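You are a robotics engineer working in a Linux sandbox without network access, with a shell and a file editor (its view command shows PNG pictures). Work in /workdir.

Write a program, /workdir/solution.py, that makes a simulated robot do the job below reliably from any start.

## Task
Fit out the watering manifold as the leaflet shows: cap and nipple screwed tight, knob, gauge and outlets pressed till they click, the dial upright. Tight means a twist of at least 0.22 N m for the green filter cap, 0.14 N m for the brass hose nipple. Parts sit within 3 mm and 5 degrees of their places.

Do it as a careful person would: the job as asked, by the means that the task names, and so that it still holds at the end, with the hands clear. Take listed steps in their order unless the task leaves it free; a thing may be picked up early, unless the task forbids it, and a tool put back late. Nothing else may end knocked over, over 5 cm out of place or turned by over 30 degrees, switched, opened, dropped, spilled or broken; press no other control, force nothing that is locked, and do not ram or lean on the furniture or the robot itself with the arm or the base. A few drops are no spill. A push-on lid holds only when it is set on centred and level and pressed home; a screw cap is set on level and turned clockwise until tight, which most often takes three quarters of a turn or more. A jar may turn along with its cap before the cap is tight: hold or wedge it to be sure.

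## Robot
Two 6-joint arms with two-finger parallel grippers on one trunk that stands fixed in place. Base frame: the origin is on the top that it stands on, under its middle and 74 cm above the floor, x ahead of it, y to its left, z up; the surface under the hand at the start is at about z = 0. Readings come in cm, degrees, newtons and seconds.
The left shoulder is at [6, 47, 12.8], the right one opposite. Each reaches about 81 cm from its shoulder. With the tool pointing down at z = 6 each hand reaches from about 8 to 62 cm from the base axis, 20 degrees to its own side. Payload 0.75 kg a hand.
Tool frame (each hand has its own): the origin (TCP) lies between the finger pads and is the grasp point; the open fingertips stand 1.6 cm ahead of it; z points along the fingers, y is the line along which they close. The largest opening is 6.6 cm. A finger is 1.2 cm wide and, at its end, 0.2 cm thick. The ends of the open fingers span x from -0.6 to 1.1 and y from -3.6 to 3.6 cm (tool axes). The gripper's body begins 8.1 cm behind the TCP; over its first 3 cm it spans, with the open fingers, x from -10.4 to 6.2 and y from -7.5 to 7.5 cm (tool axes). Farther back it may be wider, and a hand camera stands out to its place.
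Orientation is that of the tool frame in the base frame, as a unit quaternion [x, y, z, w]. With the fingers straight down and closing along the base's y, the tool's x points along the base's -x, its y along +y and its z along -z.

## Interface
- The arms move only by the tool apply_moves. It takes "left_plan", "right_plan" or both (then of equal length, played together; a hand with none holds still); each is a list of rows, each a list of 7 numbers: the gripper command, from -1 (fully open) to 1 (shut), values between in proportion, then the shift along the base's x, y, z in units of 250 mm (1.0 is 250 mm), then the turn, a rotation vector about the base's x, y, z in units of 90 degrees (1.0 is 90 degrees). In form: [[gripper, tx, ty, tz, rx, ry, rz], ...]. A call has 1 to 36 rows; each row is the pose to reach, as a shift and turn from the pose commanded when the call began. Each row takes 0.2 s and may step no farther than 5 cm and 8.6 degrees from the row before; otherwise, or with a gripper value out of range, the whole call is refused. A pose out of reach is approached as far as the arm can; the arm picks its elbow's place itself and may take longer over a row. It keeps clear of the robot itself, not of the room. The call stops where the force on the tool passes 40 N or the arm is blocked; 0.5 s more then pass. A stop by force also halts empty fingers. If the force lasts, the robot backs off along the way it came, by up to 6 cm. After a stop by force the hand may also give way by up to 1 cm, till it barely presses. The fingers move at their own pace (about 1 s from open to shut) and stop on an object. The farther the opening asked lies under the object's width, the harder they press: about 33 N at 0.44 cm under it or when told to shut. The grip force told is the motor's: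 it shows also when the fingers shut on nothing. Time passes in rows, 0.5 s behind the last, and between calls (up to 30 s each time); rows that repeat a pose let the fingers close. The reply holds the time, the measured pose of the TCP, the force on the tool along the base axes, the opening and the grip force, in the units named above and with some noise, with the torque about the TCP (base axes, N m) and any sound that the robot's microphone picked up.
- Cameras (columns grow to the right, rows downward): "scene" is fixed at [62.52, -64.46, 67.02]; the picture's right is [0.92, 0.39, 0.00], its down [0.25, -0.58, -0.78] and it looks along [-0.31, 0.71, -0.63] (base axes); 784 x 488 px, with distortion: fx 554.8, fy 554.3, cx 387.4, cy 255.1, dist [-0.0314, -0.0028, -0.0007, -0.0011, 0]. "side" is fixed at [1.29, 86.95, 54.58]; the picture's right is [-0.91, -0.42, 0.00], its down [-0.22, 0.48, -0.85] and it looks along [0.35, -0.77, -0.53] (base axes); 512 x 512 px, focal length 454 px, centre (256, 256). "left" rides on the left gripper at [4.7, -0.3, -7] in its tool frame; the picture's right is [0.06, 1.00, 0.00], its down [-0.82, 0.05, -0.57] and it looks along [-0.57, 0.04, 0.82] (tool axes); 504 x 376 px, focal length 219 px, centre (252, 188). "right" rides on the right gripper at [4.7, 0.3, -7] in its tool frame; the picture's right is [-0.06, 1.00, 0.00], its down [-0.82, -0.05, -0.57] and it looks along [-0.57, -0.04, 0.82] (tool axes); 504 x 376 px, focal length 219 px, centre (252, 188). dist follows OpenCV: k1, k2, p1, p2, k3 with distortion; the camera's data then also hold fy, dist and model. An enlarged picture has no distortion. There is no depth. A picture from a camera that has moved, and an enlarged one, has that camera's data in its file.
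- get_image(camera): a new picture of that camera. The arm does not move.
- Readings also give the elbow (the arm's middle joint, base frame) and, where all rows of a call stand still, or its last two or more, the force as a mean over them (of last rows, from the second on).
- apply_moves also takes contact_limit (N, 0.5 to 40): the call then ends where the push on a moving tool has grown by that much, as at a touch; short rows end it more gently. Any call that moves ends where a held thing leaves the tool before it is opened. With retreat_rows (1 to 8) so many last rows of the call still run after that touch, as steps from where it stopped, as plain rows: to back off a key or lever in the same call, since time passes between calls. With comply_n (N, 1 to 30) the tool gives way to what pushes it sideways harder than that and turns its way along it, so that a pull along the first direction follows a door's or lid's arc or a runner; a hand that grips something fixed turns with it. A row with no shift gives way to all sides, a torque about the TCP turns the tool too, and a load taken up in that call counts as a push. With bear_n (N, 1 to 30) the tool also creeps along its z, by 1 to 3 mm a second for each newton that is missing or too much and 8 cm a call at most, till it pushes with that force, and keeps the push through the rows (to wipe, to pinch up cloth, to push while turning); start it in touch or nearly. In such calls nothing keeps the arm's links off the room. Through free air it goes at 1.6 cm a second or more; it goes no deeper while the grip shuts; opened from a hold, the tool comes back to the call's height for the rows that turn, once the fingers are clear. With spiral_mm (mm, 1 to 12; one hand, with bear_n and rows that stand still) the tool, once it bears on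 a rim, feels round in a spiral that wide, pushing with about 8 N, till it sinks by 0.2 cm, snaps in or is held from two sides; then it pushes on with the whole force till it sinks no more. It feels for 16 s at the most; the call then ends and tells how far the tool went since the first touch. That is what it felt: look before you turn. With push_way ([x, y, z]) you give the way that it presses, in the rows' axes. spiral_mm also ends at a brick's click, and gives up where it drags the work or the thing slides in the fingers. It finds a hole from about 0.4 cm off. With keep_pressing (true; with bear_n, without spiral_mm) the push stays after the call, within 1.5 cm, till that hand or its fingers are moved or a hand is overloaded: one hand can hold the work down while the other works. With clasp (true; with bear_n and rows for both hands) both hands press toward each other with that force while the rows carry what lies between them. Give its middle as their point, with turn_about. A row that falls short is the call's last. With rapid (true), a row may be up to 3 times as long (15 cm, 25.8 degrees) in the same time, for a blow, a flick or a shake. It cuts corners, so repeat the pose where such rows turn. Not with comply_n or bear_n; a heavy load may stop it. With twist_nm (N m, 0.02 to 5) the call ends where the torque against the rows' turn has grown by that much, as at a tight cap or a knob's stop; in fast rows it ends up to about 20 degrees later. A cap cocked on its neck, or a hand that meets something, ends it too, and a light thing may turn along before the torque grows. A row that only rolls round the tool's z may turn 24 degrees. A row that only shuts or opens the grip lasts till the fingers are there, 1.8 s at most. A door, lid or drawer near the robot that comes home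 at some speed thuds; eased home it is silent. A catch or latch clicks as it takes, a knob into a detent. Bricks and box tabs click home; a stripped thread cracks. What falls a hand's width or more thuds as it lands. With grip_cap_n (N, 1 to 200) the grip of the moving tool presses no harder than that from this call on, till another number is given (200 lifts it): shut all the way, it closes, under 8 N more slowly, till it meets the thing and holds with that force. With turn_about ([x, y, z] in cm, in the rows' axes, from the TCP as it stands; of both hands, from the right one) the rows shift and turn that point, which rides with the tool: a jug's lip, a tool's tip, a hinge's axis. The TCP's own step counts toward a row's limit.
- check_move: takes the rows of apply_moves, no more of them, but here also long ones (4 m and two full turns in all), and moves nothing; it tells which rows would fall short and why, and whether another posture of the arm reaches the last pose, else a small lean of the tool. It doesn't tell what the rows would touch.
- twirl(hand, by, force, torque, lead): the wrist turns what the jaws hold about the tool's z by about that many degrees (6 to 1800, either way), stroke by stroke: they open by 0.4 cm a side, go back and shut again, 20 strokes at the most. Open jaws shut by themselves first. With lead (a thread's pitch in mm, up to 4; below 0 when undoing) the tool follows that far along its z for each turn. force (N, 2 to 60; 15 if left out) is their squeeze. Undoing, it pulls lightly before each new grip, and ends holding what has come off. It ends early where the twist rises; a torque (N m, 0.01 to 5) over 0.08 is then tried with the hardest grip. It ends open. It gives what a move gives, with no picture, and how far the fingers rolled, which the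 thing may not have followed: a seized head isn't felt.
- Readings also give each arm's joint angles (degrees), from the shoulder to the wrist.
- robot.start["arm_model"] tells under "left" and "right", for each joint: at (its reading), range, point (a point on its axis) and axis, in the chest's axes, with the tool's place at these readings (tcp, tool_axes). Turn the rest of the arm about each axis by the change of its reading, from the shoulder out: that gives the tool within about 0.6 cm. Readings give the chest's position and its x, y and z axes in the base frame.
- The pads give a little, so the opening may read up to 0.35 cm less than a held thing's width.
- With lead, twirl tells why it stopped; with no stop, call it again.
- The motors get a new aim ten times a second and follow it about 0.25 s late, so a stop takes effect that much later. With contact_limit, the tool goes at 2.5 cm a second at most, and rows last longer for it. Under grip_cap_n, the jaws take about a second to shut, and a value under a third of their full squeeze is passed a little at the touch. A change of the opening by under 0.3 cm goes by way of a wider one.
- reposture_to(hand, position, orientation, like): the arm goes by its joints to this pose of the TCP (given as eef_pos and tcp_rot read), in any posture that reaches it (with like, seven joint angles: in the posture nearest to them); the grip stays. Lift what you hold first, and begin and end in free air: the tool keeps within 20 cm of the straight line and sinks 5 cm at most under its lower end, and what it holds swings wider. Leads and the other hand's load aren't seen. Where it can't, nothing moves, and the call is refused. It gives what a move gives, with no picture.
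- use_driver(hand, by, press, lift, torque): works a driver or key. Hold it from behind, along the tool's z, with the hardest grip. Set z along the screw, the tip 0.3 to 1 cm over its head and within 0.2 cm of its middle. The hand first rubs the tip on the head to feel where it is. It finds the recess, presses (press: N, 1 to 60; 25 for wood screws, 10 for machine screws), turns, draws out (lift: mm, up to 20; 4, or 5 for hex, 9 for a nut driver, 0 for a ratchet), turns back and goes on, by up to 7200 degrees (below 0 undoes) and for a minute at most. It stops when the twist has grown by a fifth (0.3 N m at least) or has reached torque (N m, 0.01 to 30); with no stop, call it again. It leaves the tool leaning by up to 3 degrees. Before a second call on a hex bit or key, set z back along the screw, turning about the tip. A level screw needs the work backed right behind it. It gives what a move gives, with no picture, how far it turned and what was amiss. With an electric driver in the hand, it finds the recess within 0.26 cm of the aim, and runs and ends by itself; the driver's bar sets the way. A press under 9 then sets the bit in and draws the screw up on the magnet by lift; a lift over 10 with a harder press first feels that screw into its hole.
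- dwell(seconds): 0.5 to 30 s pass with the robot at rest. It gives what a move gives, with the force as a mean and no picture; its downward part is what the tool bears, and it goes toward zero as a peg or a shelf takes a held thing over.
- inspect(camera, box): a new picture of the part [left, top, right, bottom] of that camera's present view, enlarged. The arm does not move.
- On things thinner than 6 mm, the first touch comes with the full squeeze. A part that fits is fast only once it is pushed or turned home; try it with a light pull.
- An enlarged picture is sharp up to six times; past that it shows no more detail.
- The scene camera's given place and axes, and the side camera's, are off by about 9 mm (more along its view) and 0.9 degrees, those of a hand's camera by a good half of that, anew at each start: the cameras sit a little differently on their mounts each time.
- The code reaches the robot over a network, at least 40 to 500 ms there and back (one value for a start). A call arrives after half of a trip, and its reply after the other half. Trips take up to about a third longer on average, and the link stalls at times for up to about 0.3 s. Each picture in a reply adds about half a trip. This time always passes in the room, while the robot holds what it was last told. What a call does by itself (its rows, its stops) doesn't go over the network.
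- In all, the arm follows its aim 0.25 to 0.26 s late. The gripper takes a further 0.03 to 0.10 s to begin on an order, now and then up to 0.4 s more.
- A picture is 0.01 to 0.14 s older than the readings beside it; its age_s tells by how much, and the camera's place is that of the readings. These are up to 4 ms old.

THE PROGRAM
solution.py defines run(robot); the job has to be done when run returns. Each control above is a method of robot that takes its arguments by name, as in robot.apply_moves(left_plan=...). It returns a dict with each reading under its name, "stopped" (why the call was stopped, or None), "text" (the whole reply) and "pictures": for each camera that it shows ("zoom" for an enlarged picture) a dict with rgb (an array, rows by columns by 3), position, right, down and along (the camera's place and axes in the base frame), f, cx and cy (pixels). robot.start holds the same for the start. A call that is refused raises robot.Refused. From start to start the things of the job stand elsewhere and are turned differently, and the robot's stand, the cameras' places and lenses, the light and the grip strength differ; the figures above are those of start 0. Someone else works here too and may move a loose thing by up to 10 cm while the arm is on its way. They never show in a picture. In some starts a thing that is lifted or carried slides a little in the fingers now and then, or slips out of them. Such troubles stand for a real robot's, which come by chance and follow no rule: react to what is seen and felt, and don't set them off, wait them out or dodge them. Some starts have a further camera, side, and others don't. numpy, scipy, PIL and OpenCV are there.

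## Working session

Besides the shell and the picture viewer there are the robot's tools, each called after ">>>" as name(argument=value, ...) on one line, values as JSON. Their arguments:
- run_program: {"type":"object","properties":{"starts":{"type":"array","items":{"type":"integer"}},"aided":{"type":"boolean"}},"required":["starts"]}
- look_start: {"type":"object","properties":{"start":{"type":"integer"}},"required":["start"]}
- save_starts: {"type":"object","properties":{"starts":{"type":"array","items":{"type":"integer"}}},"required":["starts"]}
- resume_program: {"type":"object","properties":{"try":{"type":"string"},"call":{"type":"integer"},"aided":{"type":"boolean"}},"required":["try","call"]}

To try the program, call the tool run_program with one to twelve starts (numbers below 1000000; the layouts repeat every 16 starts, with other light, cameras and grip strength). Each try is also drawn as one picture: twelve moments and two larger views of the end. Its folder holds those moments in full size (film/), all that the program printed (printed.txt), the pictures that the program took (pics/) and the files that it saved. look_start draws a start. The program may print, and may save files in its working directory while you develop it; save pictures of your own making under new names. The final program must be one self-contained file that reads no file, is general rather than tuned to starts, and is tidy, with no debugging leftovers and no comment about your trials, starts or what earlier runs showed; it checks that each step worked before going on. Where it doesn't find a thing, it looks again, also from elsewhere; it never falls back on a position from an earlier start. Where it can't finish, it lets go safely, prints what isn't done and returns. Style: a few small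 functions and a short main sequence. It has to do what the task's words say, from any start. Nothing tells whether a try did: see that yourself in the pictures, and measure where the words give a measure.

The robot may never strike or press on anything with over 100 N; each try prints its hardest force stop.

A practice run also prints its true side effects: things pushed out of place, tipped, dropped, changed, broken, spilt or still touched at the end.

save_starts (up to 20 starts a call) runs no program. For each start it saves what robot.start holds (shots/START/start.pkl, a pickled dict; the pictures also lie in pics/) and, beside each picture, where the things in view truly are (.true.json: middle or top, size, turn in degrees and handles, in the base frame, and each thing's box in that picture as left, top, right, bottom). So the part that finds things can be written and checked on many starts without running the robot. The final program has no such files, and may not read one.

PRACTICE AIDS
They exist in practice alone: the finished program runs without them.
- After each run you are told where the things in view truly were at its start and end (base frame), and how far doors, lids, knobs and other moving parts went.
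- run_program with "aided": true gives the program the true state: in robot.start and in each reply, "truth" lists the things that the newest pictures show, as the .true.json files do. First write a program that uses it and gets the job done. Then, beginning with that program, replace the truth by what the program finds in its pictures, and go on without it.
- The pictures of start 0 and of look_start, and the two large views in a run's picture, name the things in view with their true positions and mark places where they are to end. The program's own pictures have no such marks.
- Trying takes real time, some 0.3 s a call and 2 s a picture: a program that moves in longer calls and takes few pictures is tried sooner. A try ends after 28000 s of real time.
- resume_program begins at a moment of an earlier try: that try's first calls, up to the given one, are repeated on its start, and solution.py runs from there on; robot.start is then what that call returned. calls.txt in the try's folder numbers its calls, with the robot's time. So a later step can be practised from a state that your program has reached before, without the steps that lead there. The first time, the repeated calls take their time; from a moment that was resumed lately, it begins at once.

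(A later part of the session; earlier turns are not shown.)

```bash
cd /workdir/dev; wc -l src/*; cat build.sh; cat src/a_head.py src/b_vision.py
```

```text
  111 src/a_head.py
  240 src/b_vision.py
  168 src/c_arm.py
   67 src/d_calib.py
  104 src/f_room.py
  123 src/g_plan.py
  143 src/h_survey.py
  192 src/i_bench.py
  290 src/j_work.py
 1438 total
#!/bin/bash
# usage: build.sh [extra files...]  -> /workdir/solution.py with logging ; build.sh final -> clean
cd /workdir/dev
cat src/*.py | grep -v '#dev$' > lib.py
if [ "$1" == final ]; then cp lib.py ../solution.py; else cat src/*.py "$@" | sed -E 's/^( *)(say\(.*\))  #dev$/\1_safe(lambda: \2)/' | cat - devlog.py > ../solution.py; fi
python3 -m py_compile ../solution.py lib.py && wc -l ../solution.py
"""Fit out the watering manifold, guided by the two hand cameras.

The manifold serves as a calibration target for both arms. Each part is then found by colour, measured by
fitting its outline, gripped, measured again in the fingers, brought over its socket and seated.
Lengths are in cm, angles in radians, poses are 4 x 4 matrices in the base frame.
"""
from collections import Counter
from functools import lru_cache
from itertools import combinations, product
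from operator import itemgetter

import cv2
import numpy as np
from numpy import radians
from numpy.linalg import inv, norm
from scipy.optimize import least_squares
from scipy.spatial.transform import Rotation

# ---------------------------------------------------------------- what the things look like

# Half sections (radius, height) of the parts, from the foot up.
PROFILES = {
    'ring': [(1.84, .08), (1.9, 0), (2.36, 0), (2.42, .08), (2.42, .38), (2.36, .48), (1.9, .48), (1.84, .38), (1.84, .08)],
    'screen': [(.98, 0), (1.22, 0), (1.22, 5.8), (.98, 5.8), (.98, 0)],
    'cap': [(0, 3.6), (1.8, 3.6), (1.8, 0), (2.32, 0), (2.32, 3.71), (2.21, 4), (0, 4)],
    'nipple': [(0, 1.6), (1.05, 1.6), (1.05, 0), (1.43, 0), (1.43, 1.72), (1.21, 1.94), (.63, 1.94), (.62, 3.53),
               (.58, 4.2), (.45, 4.2), (.45, 2.5)],
    'knob': [(0, 0), (.38, 0), (.38, 1.2), (.92, 1.2), (.92, 1.73), (1.51, 1.73), (1.51, 3.03), (1.3, 3.3), (0, 3.3)],
    'gauge': [(0, 0), (.38, 0), (.38, 1.2), (.6, 1.2), (.6, 2.18), (2, 2.18), (2, 3.77), (1.91, 3.9), (1.81, 3.9), (0, 3.9)],
    'plug': [(0, 0), (.38, 0), (.38, 1.24), (.8, 1.24), (.8, 3), (0, 3)],
    'dripper': [(0, 0), (.38, 0), (.38, 1.18), (.95, 1.18), (.95, 2.75), (.81, 3.01), (.24, 3.06), (.24, 3.52),
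                (.31, 3.52), (.2, 4.1), (0, 4.1)],
    'mister': [(0, 0), (.38, 0), (.38, 1.2), (.8, 1.2), (.8, 1.92), (.62, 2.01), (.62, 4.93), (.8, 4.97), (.8, 6.35),
               (.43, 6.47), (.43, 6.83), (.31, 7.1), (0, 7.1)],
}

# The manifold's frame: origin on the table under the plate's middle, y toward the nipple.
PLATE_X, PLATE_Y, PLATE_TOP = 5.45, 19.4, .8
PIPE_Z, SOCKET_TOP = 2.62, 5.4
NIPPLE_Y, KNOB_Y, FILTER_Y, GAUGE_Y = 17.15, 12.15, 6.36, .36
OUTLET_X, OUTLET_YS = 3.0, (-4.24, -8.44, -12.64, -16.84)
MOUTH = [(1, SOCKET_TOP), (.54, SOCKET_TOP), (.405, SOCKET_TOP - .11), (.405, SOCKET_TOP - 1.2)]
FILTER = [(2.39, PLATE_TOP), (2.39, 5.05), (1.61, 5.05), (1.61, 6.93), (1.29, 6.93), (1.29, 4), (0, 4)]
INLET = [(1.46, PLATE_TOP), (1.46, 4.6), (.85, 4.6), (.85, 5.8), (.58, 5.8), (.58, 4), (0, 4)]
VALVE = [(1.46, PLATE_TOP), (1.46, 4.59), (1, 4.59)] + MOUTH
RISER = [(.7, PIPE_Z), (1, 4.7)] + MOUTH
RISERS = [(x, y) for x in (-OUTLET_X, OUTLET_X) for y in OUTLET_YS] + [(0, GAUGE_Y)]
UPRIGHTS = [(FILTER, (0, FILTER_Y)), (INLET, (0, NIPPLE_Y)), (VALVE, (0, KNOB_Y))] + [(RISER, at) for at in RISERS]
PIPES = [((x, -18), (x, -2.44), .97) for x in (-OUTLET_X, OUTLET_X)] + [
    ((0, -3.65), (0, NIPPLE_Y), 1.06), ((-OUTLET_X, -3.65), (OUTLET_X, -3.65), 1)]
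BLOCK_TOP = 1.8
LEAFLET_HALF, LEAFLET_DEPTH, LEAFLET_TOP, LEAFLET_TO_WALL = 21, 15.3, 26.5, 19.5

# The leaflet's steps: a part, where its foot ends up in the manifold's frame, and the height of the socket's mouth.
FILTER_STEPS = [('ring', (0, FILTER_Y, 5.2), 6.93), ('screen', (0, FILTER_Y, 3), 6.93), ('cap', (0, FILTER_Y, 5.7), 6.93)]
OUTLETS = {'plug': [(1, 1), (-1, 2)], 'dripper': [(-1, 0), (-1, 1), (-1, 3)], 'mister': [(1, 0), (1, 2), (1, 3)]}
STEPS = FILTER_STEPS + [
    ('nipple', (0, NIPPLE_Y, 4.6), 5.8), ('knob', (0, KNOB_Y, 4.2), SOCKET_TOP), ('gauge', (0, GAUGE_Y, 4.2), SOCKET_TOP)
] + [(kind, (side * OUTLET_X, OUTLET_YS[row], 4.2), SOCKET_TOP) for kind in OUTLETS for side, row in OUTLETS[kind]]
TIGHT = {'cap': .22, 'nipple': .14}  # N m
LAID_IN = ('ring', 'screen')

X, Y, Z = np.eye(3)


class Trouble(Exception):
    """A step did not work out; the message says which."""


# ---------------------------------------------------------------- geometry

def unit(v):
    return v / np.maximum(norm(v, axis=-1, keepdims=True), 1e-12)


def turn(vector):
    return cv2.Rodrigues(np.array(vector, float))[0]


def turn_vector(matrix):
    return cv2.Rodrigues(np.ascontiguousarray(matrix))[0].ravel()


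def pose(axes=np.eye(3), place=(0, 0, 0)):
    result = np.eye(4)
    result[:3, :3], result[:3, 3] = axes, place
    return result


def put(frame, points):
    return np.asarray(points, float) @ frame[:3, :3].T + frame[:3, 3]


def shifted(frame, shift):
    return pose(frame[:3, :3], frame[:3, 3] + shift)


def nudged(frame, step):
    """The frame turned about its origin by step[:3] and shifted by step[3:]."""
    return pose(turn(step[:3]) @ frame[:3, :3], frame[:3, 3] + step[3:])


def step_between(start, end):
    return np.r_[turn_vector(end[:3, :3] @ start[:3, :3].T), end[:3, 3] - start[:3, 3]]


def tool_axes(yaw, lean):
    """Fingers down, then leaning by `lean` toward the heading `yaw`; a positive lean lowers the camera."""
    return turn(yaw * Z) @ turn((np.pi - lean) * Y)


# ---------------------------------------------------------------- fitting outlines to pictures

class Shape:
    """A thing made of turned solids (profile, origin, axis) and straight edges (start, end)."""

    def __init__(self, solids, lines=(), spacing=.15):
        bands, creases, flanks = [], [], []
        for profile, origin, axis in solids:
            profile = np.array(profile, float)
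            u = unit(np.cross(axis, [.3, .5, .1]))
            v = np.cross(axis, u)
            runs = np.diff(profile, axis=0)
            normals = unit(runs[:, ::-1] * [1, -1])
            for i, run in enumerate(runs):
                count = int(np.ceil(norm(run) / spacing)) * (normals[i, 0] > .2)
                flanks += [(len(bands), (k + .5) / count, side) for k in range(count) for side in (1, -1)]
                bands.append([*origin, *axis, *u, *v, *profile[i], *profile[i + 1], *normals[i]])
            for i in np.nonzero(profile[:, 0])[0]:
                (radius, height), normal = profile[i], unit(normals[max(i - 1, 0):i + 1].sum(0))
                angles = np.linspace(0, 2 * np.pi, max(12, int(2 * np.pi * radius / spacing)), endpoint=False)
                out = np.outer(np.cos(angles), u) + np.outer(np.sin(angles), v)
                creases.append(np.c_[origin + height * axis + radius * out, np.cross(axis, out),
                                     normal[0] * out + normal[1] * axis])
        for start, end in np.array(lines, float):
            points = np.linspace(start, end, int(norm(end - start) / spacing / 2) + 4)[1:-1]
            creases.append(np.c_[points, np.tile(np.r_[unit(end - start), Z], (len(points), 1))])
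        self.bands = np.reshape(bands, (-1, 18))
        self.flanks = np.reshape(flanks, (-1, 3))
        self.creases = np.vstack(creases)
        self.spacing, self.size = spacing, norm(self.creases[:, :3].std(0))

    def hides(self, eye, points):
        """Whether the shape lies between the eye and each point."""
        rays, axes, start = points - eye, self.bands[:, 3:6], eye - self.bands[:, :3]
        r0, z0, r1, z1, nr, nz = self.bands[:, 12:].T
        sz, dz = (start * axes).sum(1), rays @ axes.T
        ss, sd, dd = (start ** 2).sum(1) - sz ** 2, rays @ start.T - dz * sz, (rays ** 2).sum(1)[:, None] - dz ** 2
        k, m = nr * r0 + nz * (z0 - sz), -nz * dz
        a, b, c = nr ** 2 * dd - m * m, nr ** 2 * sd - k * m, nr ** 2 * ss - k * k
        hidden = np.zeros(len(points), bool)
        with np.errstate(all='ignore'):
            root = np.sqrt(np.where(abs(nr) < 1e-3, 0, b * b - a * c))
            for t in ((root - b) / a, (-root - b) / a):
                r, z = np.sqrt(ss + 2 * t * sd + t * t * dd) - r0, sz + t * dz - z0
                along = (r * (r1 - r0) + z * (z1 - z0)) / ((r1 - r0) ** 2 + (z1 - z0) ** 2)
                hidden |= ((t > 0) & (t < 1) & (along >= 0) & (along <= 1) & (abs(nr * r + nz * z) < 5e-3)).any(1)
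        return hidden

    def outline(self, eye):
        """Rows of point, tangent and surface normal along all creases and all silhouettes seen from the eye."""
        band = self.bands[self.flanks[:, 0].astype(int)]
        origin, axis, u, v = np.split(band[:, :12], 4, axis=1)
        r0, z0, r1, z1, nr, nz = np.split(band[:, 12:], 6, axis=1)
        x, y, z = (((eye - origin) * e).sum(1, keepdims=True) for e in (u, v, axis))
        cosine = (nr * r0 + nz * (z0 - z)) / (nr * np.hypot(x, y) + 1e-9)
        angle = np.arctan2(y, x) + self.flanks[:, 2:] * np.arccos(np.clip(cosine, -1, 1))
        out = np.cos(angle) * u + np.sin(angle) * v
        run = (z1 - z0) * axis + (r1 - r0) * out
        rows = np.c_[origin + z0 * axis + r0 * out + self.flanks[:, 1:2] * run, unit(run), nr * out + nz * axis]
        return np.vstack([self.creases, rows[abs(cosine[:, 0]) < 1]])

    def edges(self, picture, frame):
        """The outline points that the picture can show (in the shape's frame) and their normals in the picture."""
        eye = picture.camera[:3, 3]
        rows = self.outline(put(inv(frame), eye))
        rows = rows[picture.shows(put(frame, rows[:, :3]))]
        for shape, place in [(self, frame)] + picture.blockers:
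            rows = rows[~shape.hides(put(inv(place), eye), put(inv(place) @ frame, rows[:, :3] + .015 * rows[:, 6:]))]
        here, next_to = (picture.project(put(frame, rows[:, :3] + k * rows[:, 3:6]))[0] for k in (0, .01))
        return rows[:, :3], unit(next_to - here)[:, ::-1] * [1, -1]


def manifold_shape():
    solids = [(profile, np.r_[at, 0], Z) for profile, at in UPRIGHTS]
    for start, end, radius in PIPES:
        run = np.r_[np.subtract(end, start), 0]
        solids.append(([(0, 0), (radius, 0), (radius, norm(run)), (0, norm(run))], np.r_[start, PIPE_Z], unit(run)))
    corners = [(x * PLATE_X, y * PLATE_Y, PLATE_TOP) for x, y in ((-1, -1), (1, -1), (1, 1), (-1, 1))]
    return Shape(solids, [(corners[i - 1], corners[i]) for i in range(4)], .25)


MANIFOLD = manifold_shape()
LEAFLET_CORNERS = [(0, -LEAFLET_HALF, .2), (0, LEAFLET_HALF, .2), (LEAFLET_DEPTH, LEAFLET_HALF, LEAFLET_TOP),
                   (LEAFLET_DEPTH, -LEAFLET_HALF, LEAFLET_TOP)]
LEAFLET = Shape([], [(LEAFLET_CORNERS[i - 1], LEAFLET_CORNERS[i]) for i in range(4)], .5)
SHAPES = {kind: Shape([(profile, np.zeros(3), Z)], spacing=.12) for kind, profile in PROFILES.items()}


def sample(image, pixels):
    return cv2.remap(image, pixels.astype(np.float32), None, cv2.INTER_LINEAR, borderMode=cv2.BORDER_REPLICATE)


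class Picture:
    """A hand camera's picture, placed by the arm's calibration. `blockers` are known (shape, frame) in its view."""

    def __init__(self, data, arm):
        self.rgb, self.focal, self.centre = data['rgb'], data['f'], np.array([data['cx'], data['cy']])
        self.tone = cv2.GaussianBlur(np.log(self.rgb.astype(np.float32) + 20), (0, 0), .7)
        self.arm, self.width, self.blockers = arm, arm.width, []
        self.joints = arm.solve(camera_pose(data) @ inv(arm.design_mount))
        self.place()

    def place(self):
        self.tool = self.arm.forward(self.joints + self.arm.offsets)
        self.camera = self.tool @ self.arm.mount
        self.covered = np.zeros(self.rgb.shape[:2], np.uint8)
        for finger in both_fingers(FINGER_HULL, self.width):
            self.cover(put(self.tool, finger))

    def cover(self, points):
        cv2.fillConvexPoly(self.covered, cv2.convexHull(np.int32(self.project(points)[0])), 1)
        self.edge_maps.cache_clear()

    def project(self, points):
        local = (points - self.camera[:3, 3]) @ self.camera[:3, :3]
        depth = np.maximum(local[..., 2], .5)
        return local[..., :2] / depth[..., None] * self.focal + self.centre, depth

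    def shows(self, points):
        pixels, depth = self.project(points)
        last = np.array(self.covered.shape[::-1]) - 4
        column, row = np.moveaxis(np.clip(pixels, 0, last).astype(int), -1, 0)
        return (depth > 1) & (pixels > 3).all(-1) & (pixels < last).all(-1) & (self.covered[row, column] == 0)

    def nearest_edges(self, pixels, normals, reach):
        """For each pixel the offset along its normal to the likeliest edge, and that edge's strength (0 to 1)."""
        steps = np.arange(-np.ceil(reach) - 2, np.ceil(reach) + 2.1)
        line = pixels[:, None] + steps[:, None] * normals[:, None]
        tone = sum(sample(self.tone, line + k * normals[:, None, ::-1] * [1, -1]) for k in (-1.5, 0, 1.5)) / 3
        slope = norm(tone[:, 2:] - tone[:, :-2], axis=2) / 2
        before, here, after = slope[:, :-2], slope[:, 1:-1], slope[:, 2:]
        peak = (here > before) & (here >= after) & (here > .02)
        offset = steps[2:-2] + peak * (before - after) / np.minimum(2 * (before - 2 * here + after), -1e-9)
        strength = peak * np.minimum(here / .15, 1)
        best = np.arange(len(pixels)), (strength * np.exp(-(offset / reach) ** 2)).argmax(1)
        return offset[best], strength[best]

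    @lru_cache(14)
    def edge_maps(self, blur):
        """How much of an edge there is at each pixel, for eight directions of its normal."""
        tone = cv2.GaussianBlur(self.tone, (0, 0), blur)
        dx, dy = cv2.Sobel(tone, -1, 1, 0) * blur / 8, cv2.Sobel(tone, -1, 0, 1) * blur / 8
        xx, xy, yy = (dx * dx).sum(2), (dx * dy).sum(2), (dy * dy).sum(2)
        angles = np.arange(8, dtype=np.float32)[:, None, None] * np.pi / 4
        slopes = np.sqrt(abs(xx + yy + (xx - yy) * np.cos(angles) + 2 * xy * np.sin(angles)) / 2)
        return np.clip(slopes - np.roll(slopes, 4, axis=0), 0, .07) * (self.covered == 0)

    def edge_scores(self, points, normals, motions, grain):
        """How well an outline lies on edges after each of some motions, give or take `grain` cm."""
        blur = max(1, grain * self.focal / np.median(self.project(points)[1]))
        maps = self.edge_maps(1.4 ** round(np.log(blur) / np.log(1.4)))
        views = np.float32(np.diag([self.focal, self.focal, 1]) @ inv(self.camera)[:3] @ motions)
        bins, scores = np.round(np.arctan2(normals[:, 1], normals[:, 0]) / np.pi * 8).astype(int) % 8, []
        for some in np.array_split(views, len(views) // 500 + 1):
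            x, y, depth = np.moveaxis(some @ np.float32(np.c_[points, np.ones(len(points))].T), 1, 0)
            column, row = (np.clip(v / depth + np.float32(c + .5), 0, last - 1).astype(np.int32)
                           for v, c, last in zip((x, y), self.centre, maps.shape[:0:-1]))
            scores.append(maps[bins, row, column].sum(1))
        return np.concatenate(scores)


def camera_pose(data):
    u, _, vt = np.linalg.svd(np.array([data['right'], data['down'], data['along']]).T)
    return pose(u @ vt, data['position'])


def search(shape, frame, pictures, spans, count, axes):
    """Frames within +-spans (about and along `axes`) of a frame at which the outline lies well on edges, best first."""
    outlines = [(picture, *shape.edges(picture, frame)) for picture in pictures]
    every = max(1, sum(len(points) for _, points, _ in outlines) // 240)
    outlines = [(picture, put(frame, points[::every]), normals[::every])
                for picture, points, normals in outlines if len(points) > 20]
    if not outlines:
        return [frame]
    pivot = np.vstack([points for _, points, _ in outlines]).mean(0)
    random, spans = np.random.default_rng(count), np.array(spans, float)
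    steps, grain = random.uniform(-1, 1, (count, 6)) * spans, shape.spacing * 3
    for shrink in (1, .7, .5, .35, .25, .18):
        motions = np.tile(np.eye(4), (len(steps), 1, 1))
        motions[:, :3, :3] = Rotation.from_rotvec(steps[:, :3] @ axes.T).as_matrix()
        motions[:, :3, 3] = pivot + steps[:, 3:] @ axes.T - motions[:, :3, :3] @ pivot
        scores = sum(picture.edge_scores(*outline, motions, .6 * shrink * grain) for picture, *outline in outlines)
        order = np.argsort(-scores)[:int(60 * shrink)]
        best, jitter = steps[order], np.minimum(spans, np.repeat([grain / shape.size, grain], 3)) * shrink * .6
        steps = np.repeat(best, int(30 / shrink), 0)
        steps = np.vstack([best, np.clip(steps + random.normal(size=steps.shape) * jitter, -1.5 * spans, 1.5 * spans)])
    return list(motions[order] @ frame)


def fit(shape, frame, pictures, reaches, doubt, axes=np.eye(3)):
    """Pull the shape's outline onto the pictures' edges, searching ever nearer (`reaches`, cm).

    `doubt` holds how far the given frame may be off about and along `axes`. Returns the frame, the share
    of the outline that lies on edges, and the information matrix of the fit.
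    """
    root = np.kron(np.eye(2), axes) / doubt
    first, stiffness = frame, root @ root.T
    share, information = 0., np.zeros((6, 6))
    for reach in reaches:
        matches = []
        for picture in pictures:
            points, normals = shape.edges(picture, frame)
            if len(points) > 10:
                pixels, depth = picture.project(put(frame, points))
                scale = picture.focal / np.median(depth)
                near = np.clip(reach * scale, 1.5, 25)
                offset, strength = picture.nearest_edges(pixels, normals, near)
                matches.append((picture, points, normals, pixels + offset[:, None] * normals, strength, near / 3, scale))
        if not matches:
            return first, 0., information
        for _ in range(3):
            information, pull, on_edge = np.zeros((6, 6)), np.zeros(6), []
            for picture, points, normals, goals, strength, spread, scale in matches:
                world = put(frame, points)
                pixels, depth = picture.project(world)
                miss = ((goals - pixels) * normals).sum(1)
                slope = np.c_[normals * picture.focal, -(normals * (pixels - picture.centre)).sum(1)] / depth[:, None]
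                slope = slope @ picture.camera[:3, :3].T
                slope = np.c_[np.cross(world - frame[:3, 3], slope), slope]
                weight = strength / (spread + miss ** 2 / spread) ** 2 / 10
                information += slope.T @ (slope * weight[:, None])
                pull += slope.T @ (weight * miss)
                on_edge.append((abs(miss) < max(.8, .04 * scale)) & (strength > 0))
            frame = nudged(frame, np.linalg.solve(information + stiffness, pull + stiffness @ step_between(frame, first)))
            share = np.concatenate(on_edge).mean()
    return frame, share, information


def locate(shape, frame, pictures, spans, count=3000, axes=np.eye(3)):
    """Search for a shape within +-spans of a frame and fit it; returns what `fit` returns."""
    reaches, doubt = np.array([2.5, 2, 1.4, .8, .4]) * shape.spacing, np.maximum(spans, 1e-3)
    starts, spots = [], []
    for start in search(shape, frame, pictures, spans, count, axes):
        spot = pictures[0].project(put(start, shape.creases[::20, :3]))[0]
        if all(abs(spot - other).max() > 4 for other in spots):
            starts.append(start)
            spots.append(spot)
    return max((fit(shape, start, pictures, reaches, doubt, axes) for start in starts[:3]), key=itemgetter(1))
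```

```bash
cd /workdir/dev; cat src/c_arm.py src/d_calib.py
```

```text
# ---------------------------------------------------------------- the arms

# A finger in the tool frame, y counted from its inner face: its outline seen from the side, and its edges
# as the hand camera sees them.
PAD = np.array([(-2.44, 0, -5), (-.11, 0, 1.61), (.89, 0, 1.61), (1.84, 0, -3.2)])
FINGER_EDGES = np.array([[(.89, .15, 1.61), (1.4, 1.31, -.97)], [(.89, 0, 1.61), (-.11, 0, 1.61)],
                         [(-.11, 0, 1.61), (-1.28, .32, -1.7)]])
FINGER_HULL = np.array([(-.15, -.03, 1.66), (.93, -.03, 1.66), (.93, .25, 1.66), (2.05, 2.7, -3.6), (-2.6, .6, -5.2),
                        (-2.6, 4, -5.2), (1.5, 4.5, -5)])


def both_fingers(points, width):
    return [(points + [0, width / 2, 0]) * [1, side, 1] for side in (1, -1)]


class Arm:
    """One arm: its kinematics, its calibration and its moves. Poses given to it and by it are true ones."""

    def __init__(self, link, name):
        self.link, self.name, self.side = link, name, 1 if name == 'left' else -1
        model = link.reading['arm_model'][name]
        shoulder, elbow, wrist = np.array(model['point'])[[1, 3, 5]]
        self.shoulder = shoulder + [0, 0, link.reading['chest position'][2]]
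        self.lengths = norm(elbow - shoulder), norm(wrist - elbow), norm(model['tcp'] - wrist)
        self.limits = radians(np.array(model['range'])[[0, 1, 3, 4, 5, 6]])
        self.limits[1:3] += (self.solve(self.read_pose())[1:3] - radians(model['at'])[[1, 3]])[:, None]
        self.limits[[3, 4], 0], self.limits[3, 1] = radians([-100, 18]), radians(100)
        self.design_mount = self.mount = inv(self.read_pose()) @ camera_pose(link.reading['pictures'][name])
        self.offsets = np.zeros(6)
        self.opening = 6.6

    def forward(self, joints):
        waist, shoulder, elbow, twist, bend, roll = joints
        upper = turn(waist * Z) @ turn(shoulder * Y)
        fore = upper @ turn(elbow * Y)
        hand = fore @ turn(twist * Z) @ turn(bend * Y) @ turn(roll * Z)
        return pose(hand, self.shoulder + np.c_[upper[:, 2], fore[:, 2], hand[:, 2]] @ self.lengths)

    def solve(self, tool):
        """The joint angles for a tool pose; the arm is stretched out where it does not reach."""
        upper, fore, hand = self.lengths
        x, y, z = tool[:3, 3] - hand * tool[:3, 2] - self.shoulder
        elbow = np.arccos(np.clip((x * x + y * y + z * z - upper ** 2 - fore ** 2) / (2 * upper * fore), -1, 1))
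        shoulder = np.arctan2(np.hypot(x, y), z) - np.arctan2(fore * np.sin(elbow), upper + fore * np.cos(elbow))
        waist = np.arctan2(y, x)
        wrist = (turn(waist * Z) @ turn((shoulder + elbow) * Y)).T @ tool[:3, :3]
        return np.array([waist, shoulder, elbow, np.arctan2(wrist[1, 2], wrist[0, 2]),
                         np.arccos(np.clip(wrist[2, 2], -1, 1)), np.arctan2(wrist[2, 1], -wrist[2, 0])])

    def slack(self, tool):
        """How far the pose keeps the joints from their ends and from a straight elbow; negative beyond them."""
        joints = self.solve(tool)
        return min(joints[2] - radians(20), *(joints - self.limits[:, 0]), *(self.limits[:, 1] - radians(4) - joints),
                   joints[5] - self.limits[5, 0] - radians(4))

    def read_pose(self):
        reading = self.link.reading
        return pose(Rotation.from_quat(reading[self.name + '_tcp_rot']).as_matrix(), reading[self.name + '_eef_pos'])

    @property
    def tool(self):
        return self.forward(self.solve(self.read_pose()) + self.offsets)

    @property
    def width(self):
        return self.link.reading[self.name + '_width']

    def play(self, steps, tool='apply_moves', **options):
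        """Run rows given as turns and shifts from the pose last commanded."""
        rows = [[float(v) for v in (1 - self.opening / 3.3, *step[3:] / 25, *step[:3] / radians(90))] for step in steps]
        return self.link.call(tool, **{self.name + '_plan': rows}, **options)

    def follow(self, tools, **options):
        """Pass through tool poses, one a row."""
        for k in range(0, len(tools), 36):
            start = self.read_pose()
            steps = [step_between(start, self.forward(self.solve(tool) - self.offsets)) for tool in tools[k:k + 36]]
            reply = self.play(steps, **options)
            if reply.get('stopped'):
                break
        return reply

    def glide(self, goal, pace=2., **options):
        """Go straight to a tool pose, `pace` cm a row."""
        start = self.tool
        step = step_between(start, goal)
        count = int(np.ceil(max(norm(step[3:]) / pace, norm(step[:3]) / radians(7), .5)))
        return self.follow([nudged(start, step * (k + 1) / count) for k in range(count)], **options)

    def ease(self, goal, point, gain=1):
        """Back off and ease in to where `point` (tool frame) is at the goal pose.

        The joints stick, but they come to rest alike when they arrive alike, and then go on straight down.
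        """
        tool = self.tool
        miss = np.r_[step_between(tool, goal)[:3], put(goal, point) - put(tool, point)] * gain
        back = np.r_[radians(3) * unit((tool[:3, 3] - self.shoulder) * [1, 1, 0]), 2.5 * Z]
        count = int(max(norm((miss + back)[3:]) / 3, norm((miss + back)[:3]) / radians(6))) + 1
        steps = [*np.linspace(0, miss + back, count + 1)[1:], *(miss + k * back for k in (1, .6, .25, .08, 0))]
        self.demand(self.play([step - np.r_[0, 0, 0, np.cross(step[:3], tool[:3, :3] @ point)] for step in steps]))

    def settle(self, goal, point, across=.08):
        """Ease in again and again till `point` is where it would be at the goal pose."""
        for gain in (1, 1, .7, .7, .7):
            miss = put(goal, point) - put(self.tool, point)
            if norm(miss[:2]) < across and abs(miss[2]) < .25:
                break
            self.ease(goal, point, gain)

    def sink(self, depth, pace=.5, **options):
        """Go straight down from the pose last commanded; up for a negative depth."""
        count = int(abs(depth) / pace) + 1
        return self.play([np.r_[0, 0, 0, -depth * Z] * (k + 1) / count for k in range(count)], **options)

    def bear(self, force, rows=6, **options):
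        return self.play([np.zeros(6)] * rows, bear_n=force, push_way=[0, 0, -1], **options)

    def demand(self, reply):
        if reply['stopped']:
            raise Trouble(f'the {self.name} arm was stopped: {reply["stopped"]}')

    def grip(self, opening, **options):
        self.opening = float(np.clip(opening, 0, 6.6))
        return self.play([np.zeros(6)], **options)

    def look(self, point=None, span=0):
        """A picture: the whole view, or enlarged to about `span` cm around a point."""
        if point is None:
            return Picture(self.link.call('get_image', camera=self.name)['pictures'][self.name], self)
        lens = self.link.lenses[self.name]
        size = np.array(lens['rgb'].shape[1::-1])
        x, y, depth = put(inv(self.tool @ self.mount), point)
        half = size / 2 / np.clip(size[1] * depth / lens['f'] / span, 1.2, 6)
        middle = np.clip(np.array([x, y]) / depth * lens['f'] + [lens['cx'], lens['cy']], half, size - half)
        box = [int(v) for v in (*middle - half, *middle + half)]
        return Picture(self.link.call('inspect', camera=self.name, box=box)['pictures']['zoom'], self)


class Link:
    """The robot, with its latest readings and the number of clicks that it has heard."""

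    def __init__(self, robot):
        self.robot, self.reading, self.lenses = robot, robot.start, robot.start['pictures']
        self.clicks = 0

    def call(self, name, **arguments):
        try:
            reply = getattr(self.robot, name)(**arguments)
        except self.robot.Refused as refusal:
            raise Trouble(f'{name} was refused: {refusal}')
        if 'left_eef_pos' in reply:
            self.reading = reply
        self.clicks += any(sound in str(reply.get('heard')) for sound in ('snap', 'click'))
        return reply


def joint_path(arm, tools, pace=1.):
    """Rows that lead through the tool poses with the joints moving evenly, easing off at the end."""
    corners = [arm.solve(tool) for tool in tools]
    joints = np.vstack([np.linspace(a, b, 12, endpoint=False) for a, b in zip(corners, corners[1:])] + corners[-1:])
    poses = [arm.forward(q) for q in joints]
    steps = np.array([step_between(a, b) for a, b in zip(poses, poses[1:])])
    rows = np.maximum(norm(steps[:, 3:], axis=1) / 4.2, norm(steps[:, :3], axis=1) / radians(7.8))
    rows = np.r_[0, np.cumsum(rows)] / pace
    marks = np.r_[np.linspace(0, max(rows[-1] - .6, 0), int(rows[-1] + .4) + 1)[1:], max(rows[-1] - .15, 0), rows[-1]]
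    return [arm.forward([np.interp(mark, rows, column) for column in joints.T]) for mark in marks]


# ---------------------------------------------------------------- calibration

class Calibration:
    """The manifold's pose, the arms' joint offsets and the cameras' mounts, from all sightings so far."""

    DOUBT = np.r_[np.tile(np.r_[radians([1.5, .7, .7, 4, 4, 4]), radians([.6] * 3), [.6] * 3], 2), 1, 50, 50, .02]

    def __init__(self, arms):
        self.arms, self.values = arms, np.zeros(28)
        self.sightings, self.fingers = {}, []
        self.guess = self.manifold = None

    def adopt(self, values):
        for arm, own in zip(self.arms, values[:24].reshape(2, 12)):
            arm.offsets, arm.mount = own[:6], nudged(arm.design_mount, own[6:])
        if self.guess is not None:
            self.manifold = nudged(self.guess, np.r_[0, 0, values[24:]])

    def miss(self, picture):
        """How far a sighting is from what the calibration predicts, in units of its own uncertainty."""
        arm, (seen, anchor, weight, _) = picture.arm, self.sightings[picture]
        camera = arm.forward(picture.joints + arm.offsets) @ arm.mount
        return weight @ step_between(camera @ seen @ anchor, self.manifold @ anchor)

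    def misfit(self, values):
        self.adopt(values)
        misses = [self.miss(picture) for picture in self.sightings]
        misses += [weight @ step_between(arm.mount @ seen, np.eye(4)) for arm, seen, weight in self.fingers]
        return np.concatenate([values / self.DOUBT] + [miss / (1 + miss @ miss / 40) ** .35 for miss in misses])

    def update(self):
        self.values = least_squares(self.misfit, self.values, x_scale=np.minimum(self.DOUBT, 1), max_nfev=8, ftol=1e-3).x
        self.adopt(self.values)

    @staticmethod
    def weight(information, transfer, noise):
        spread = transfer @ inv(information + 1e-3 * np.eye(6)) @ transfer.T + np.diag(np.repeat(noise, 3) ** 2)
        return np.linalg.cholesky(inv(spread)).T

    def note_manifold(self, picture, frame, spans, count=3000):
        """Search a picture for the manifold around a frame, and keep the best sighting of that picture."""
        picture.place()
        frame, share, information = locate(MANIFOLD, frame, [picture], spans, count)
        points, transfer = MANIFOLD.edges(picture, frame)[0], np.eye(6)
        if len(points) > 500 and share > self.sightings.get(picture, [.45])[-1]:
            if self.guess is None:
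                self.guess = pose(turn(np.arctan2(frame[1, 0], frame[0, 0]) * Z), frame[:3, 3] * [1, 1, 0])
            transfer[3:, :3] = np.cross(frame[:3, :3] @ points.mean(0), np.eye(3))
            weight = self.weight(information, transfer, (radians(.12), .03))
            self.sightings[picture] = inv(picture.camera) @ frame, pose(place=points.mean(0)), weight, share
            self.update()

    def note_fingers(self, picture):
        """Take in where a picture shows the fingertips."""
        shape = Shape([], np.vstack(both_fingers(FINGER_EDGES, picture.width)), .05)
        picture.covered[:] = 0
        frame, share, information = locate(shape, picture.tool, [picture], (.005, .005, .005, 1, 1, 1), 10000)
        if share > .6:
            weight = self.weight(information, np.kron(np.eye(2), picture.tool[:3, :3].T), (radians(.2), .015))
            self.fingers.append((picture.arm, inv(picture.camera) @ frame, weight))
            self.update()
        return share

    def agreeing(self, arm):
        return [picture for picture in self.sightings if picture.arm is arm and norm(self.miss(picture)) < 4.5]
```

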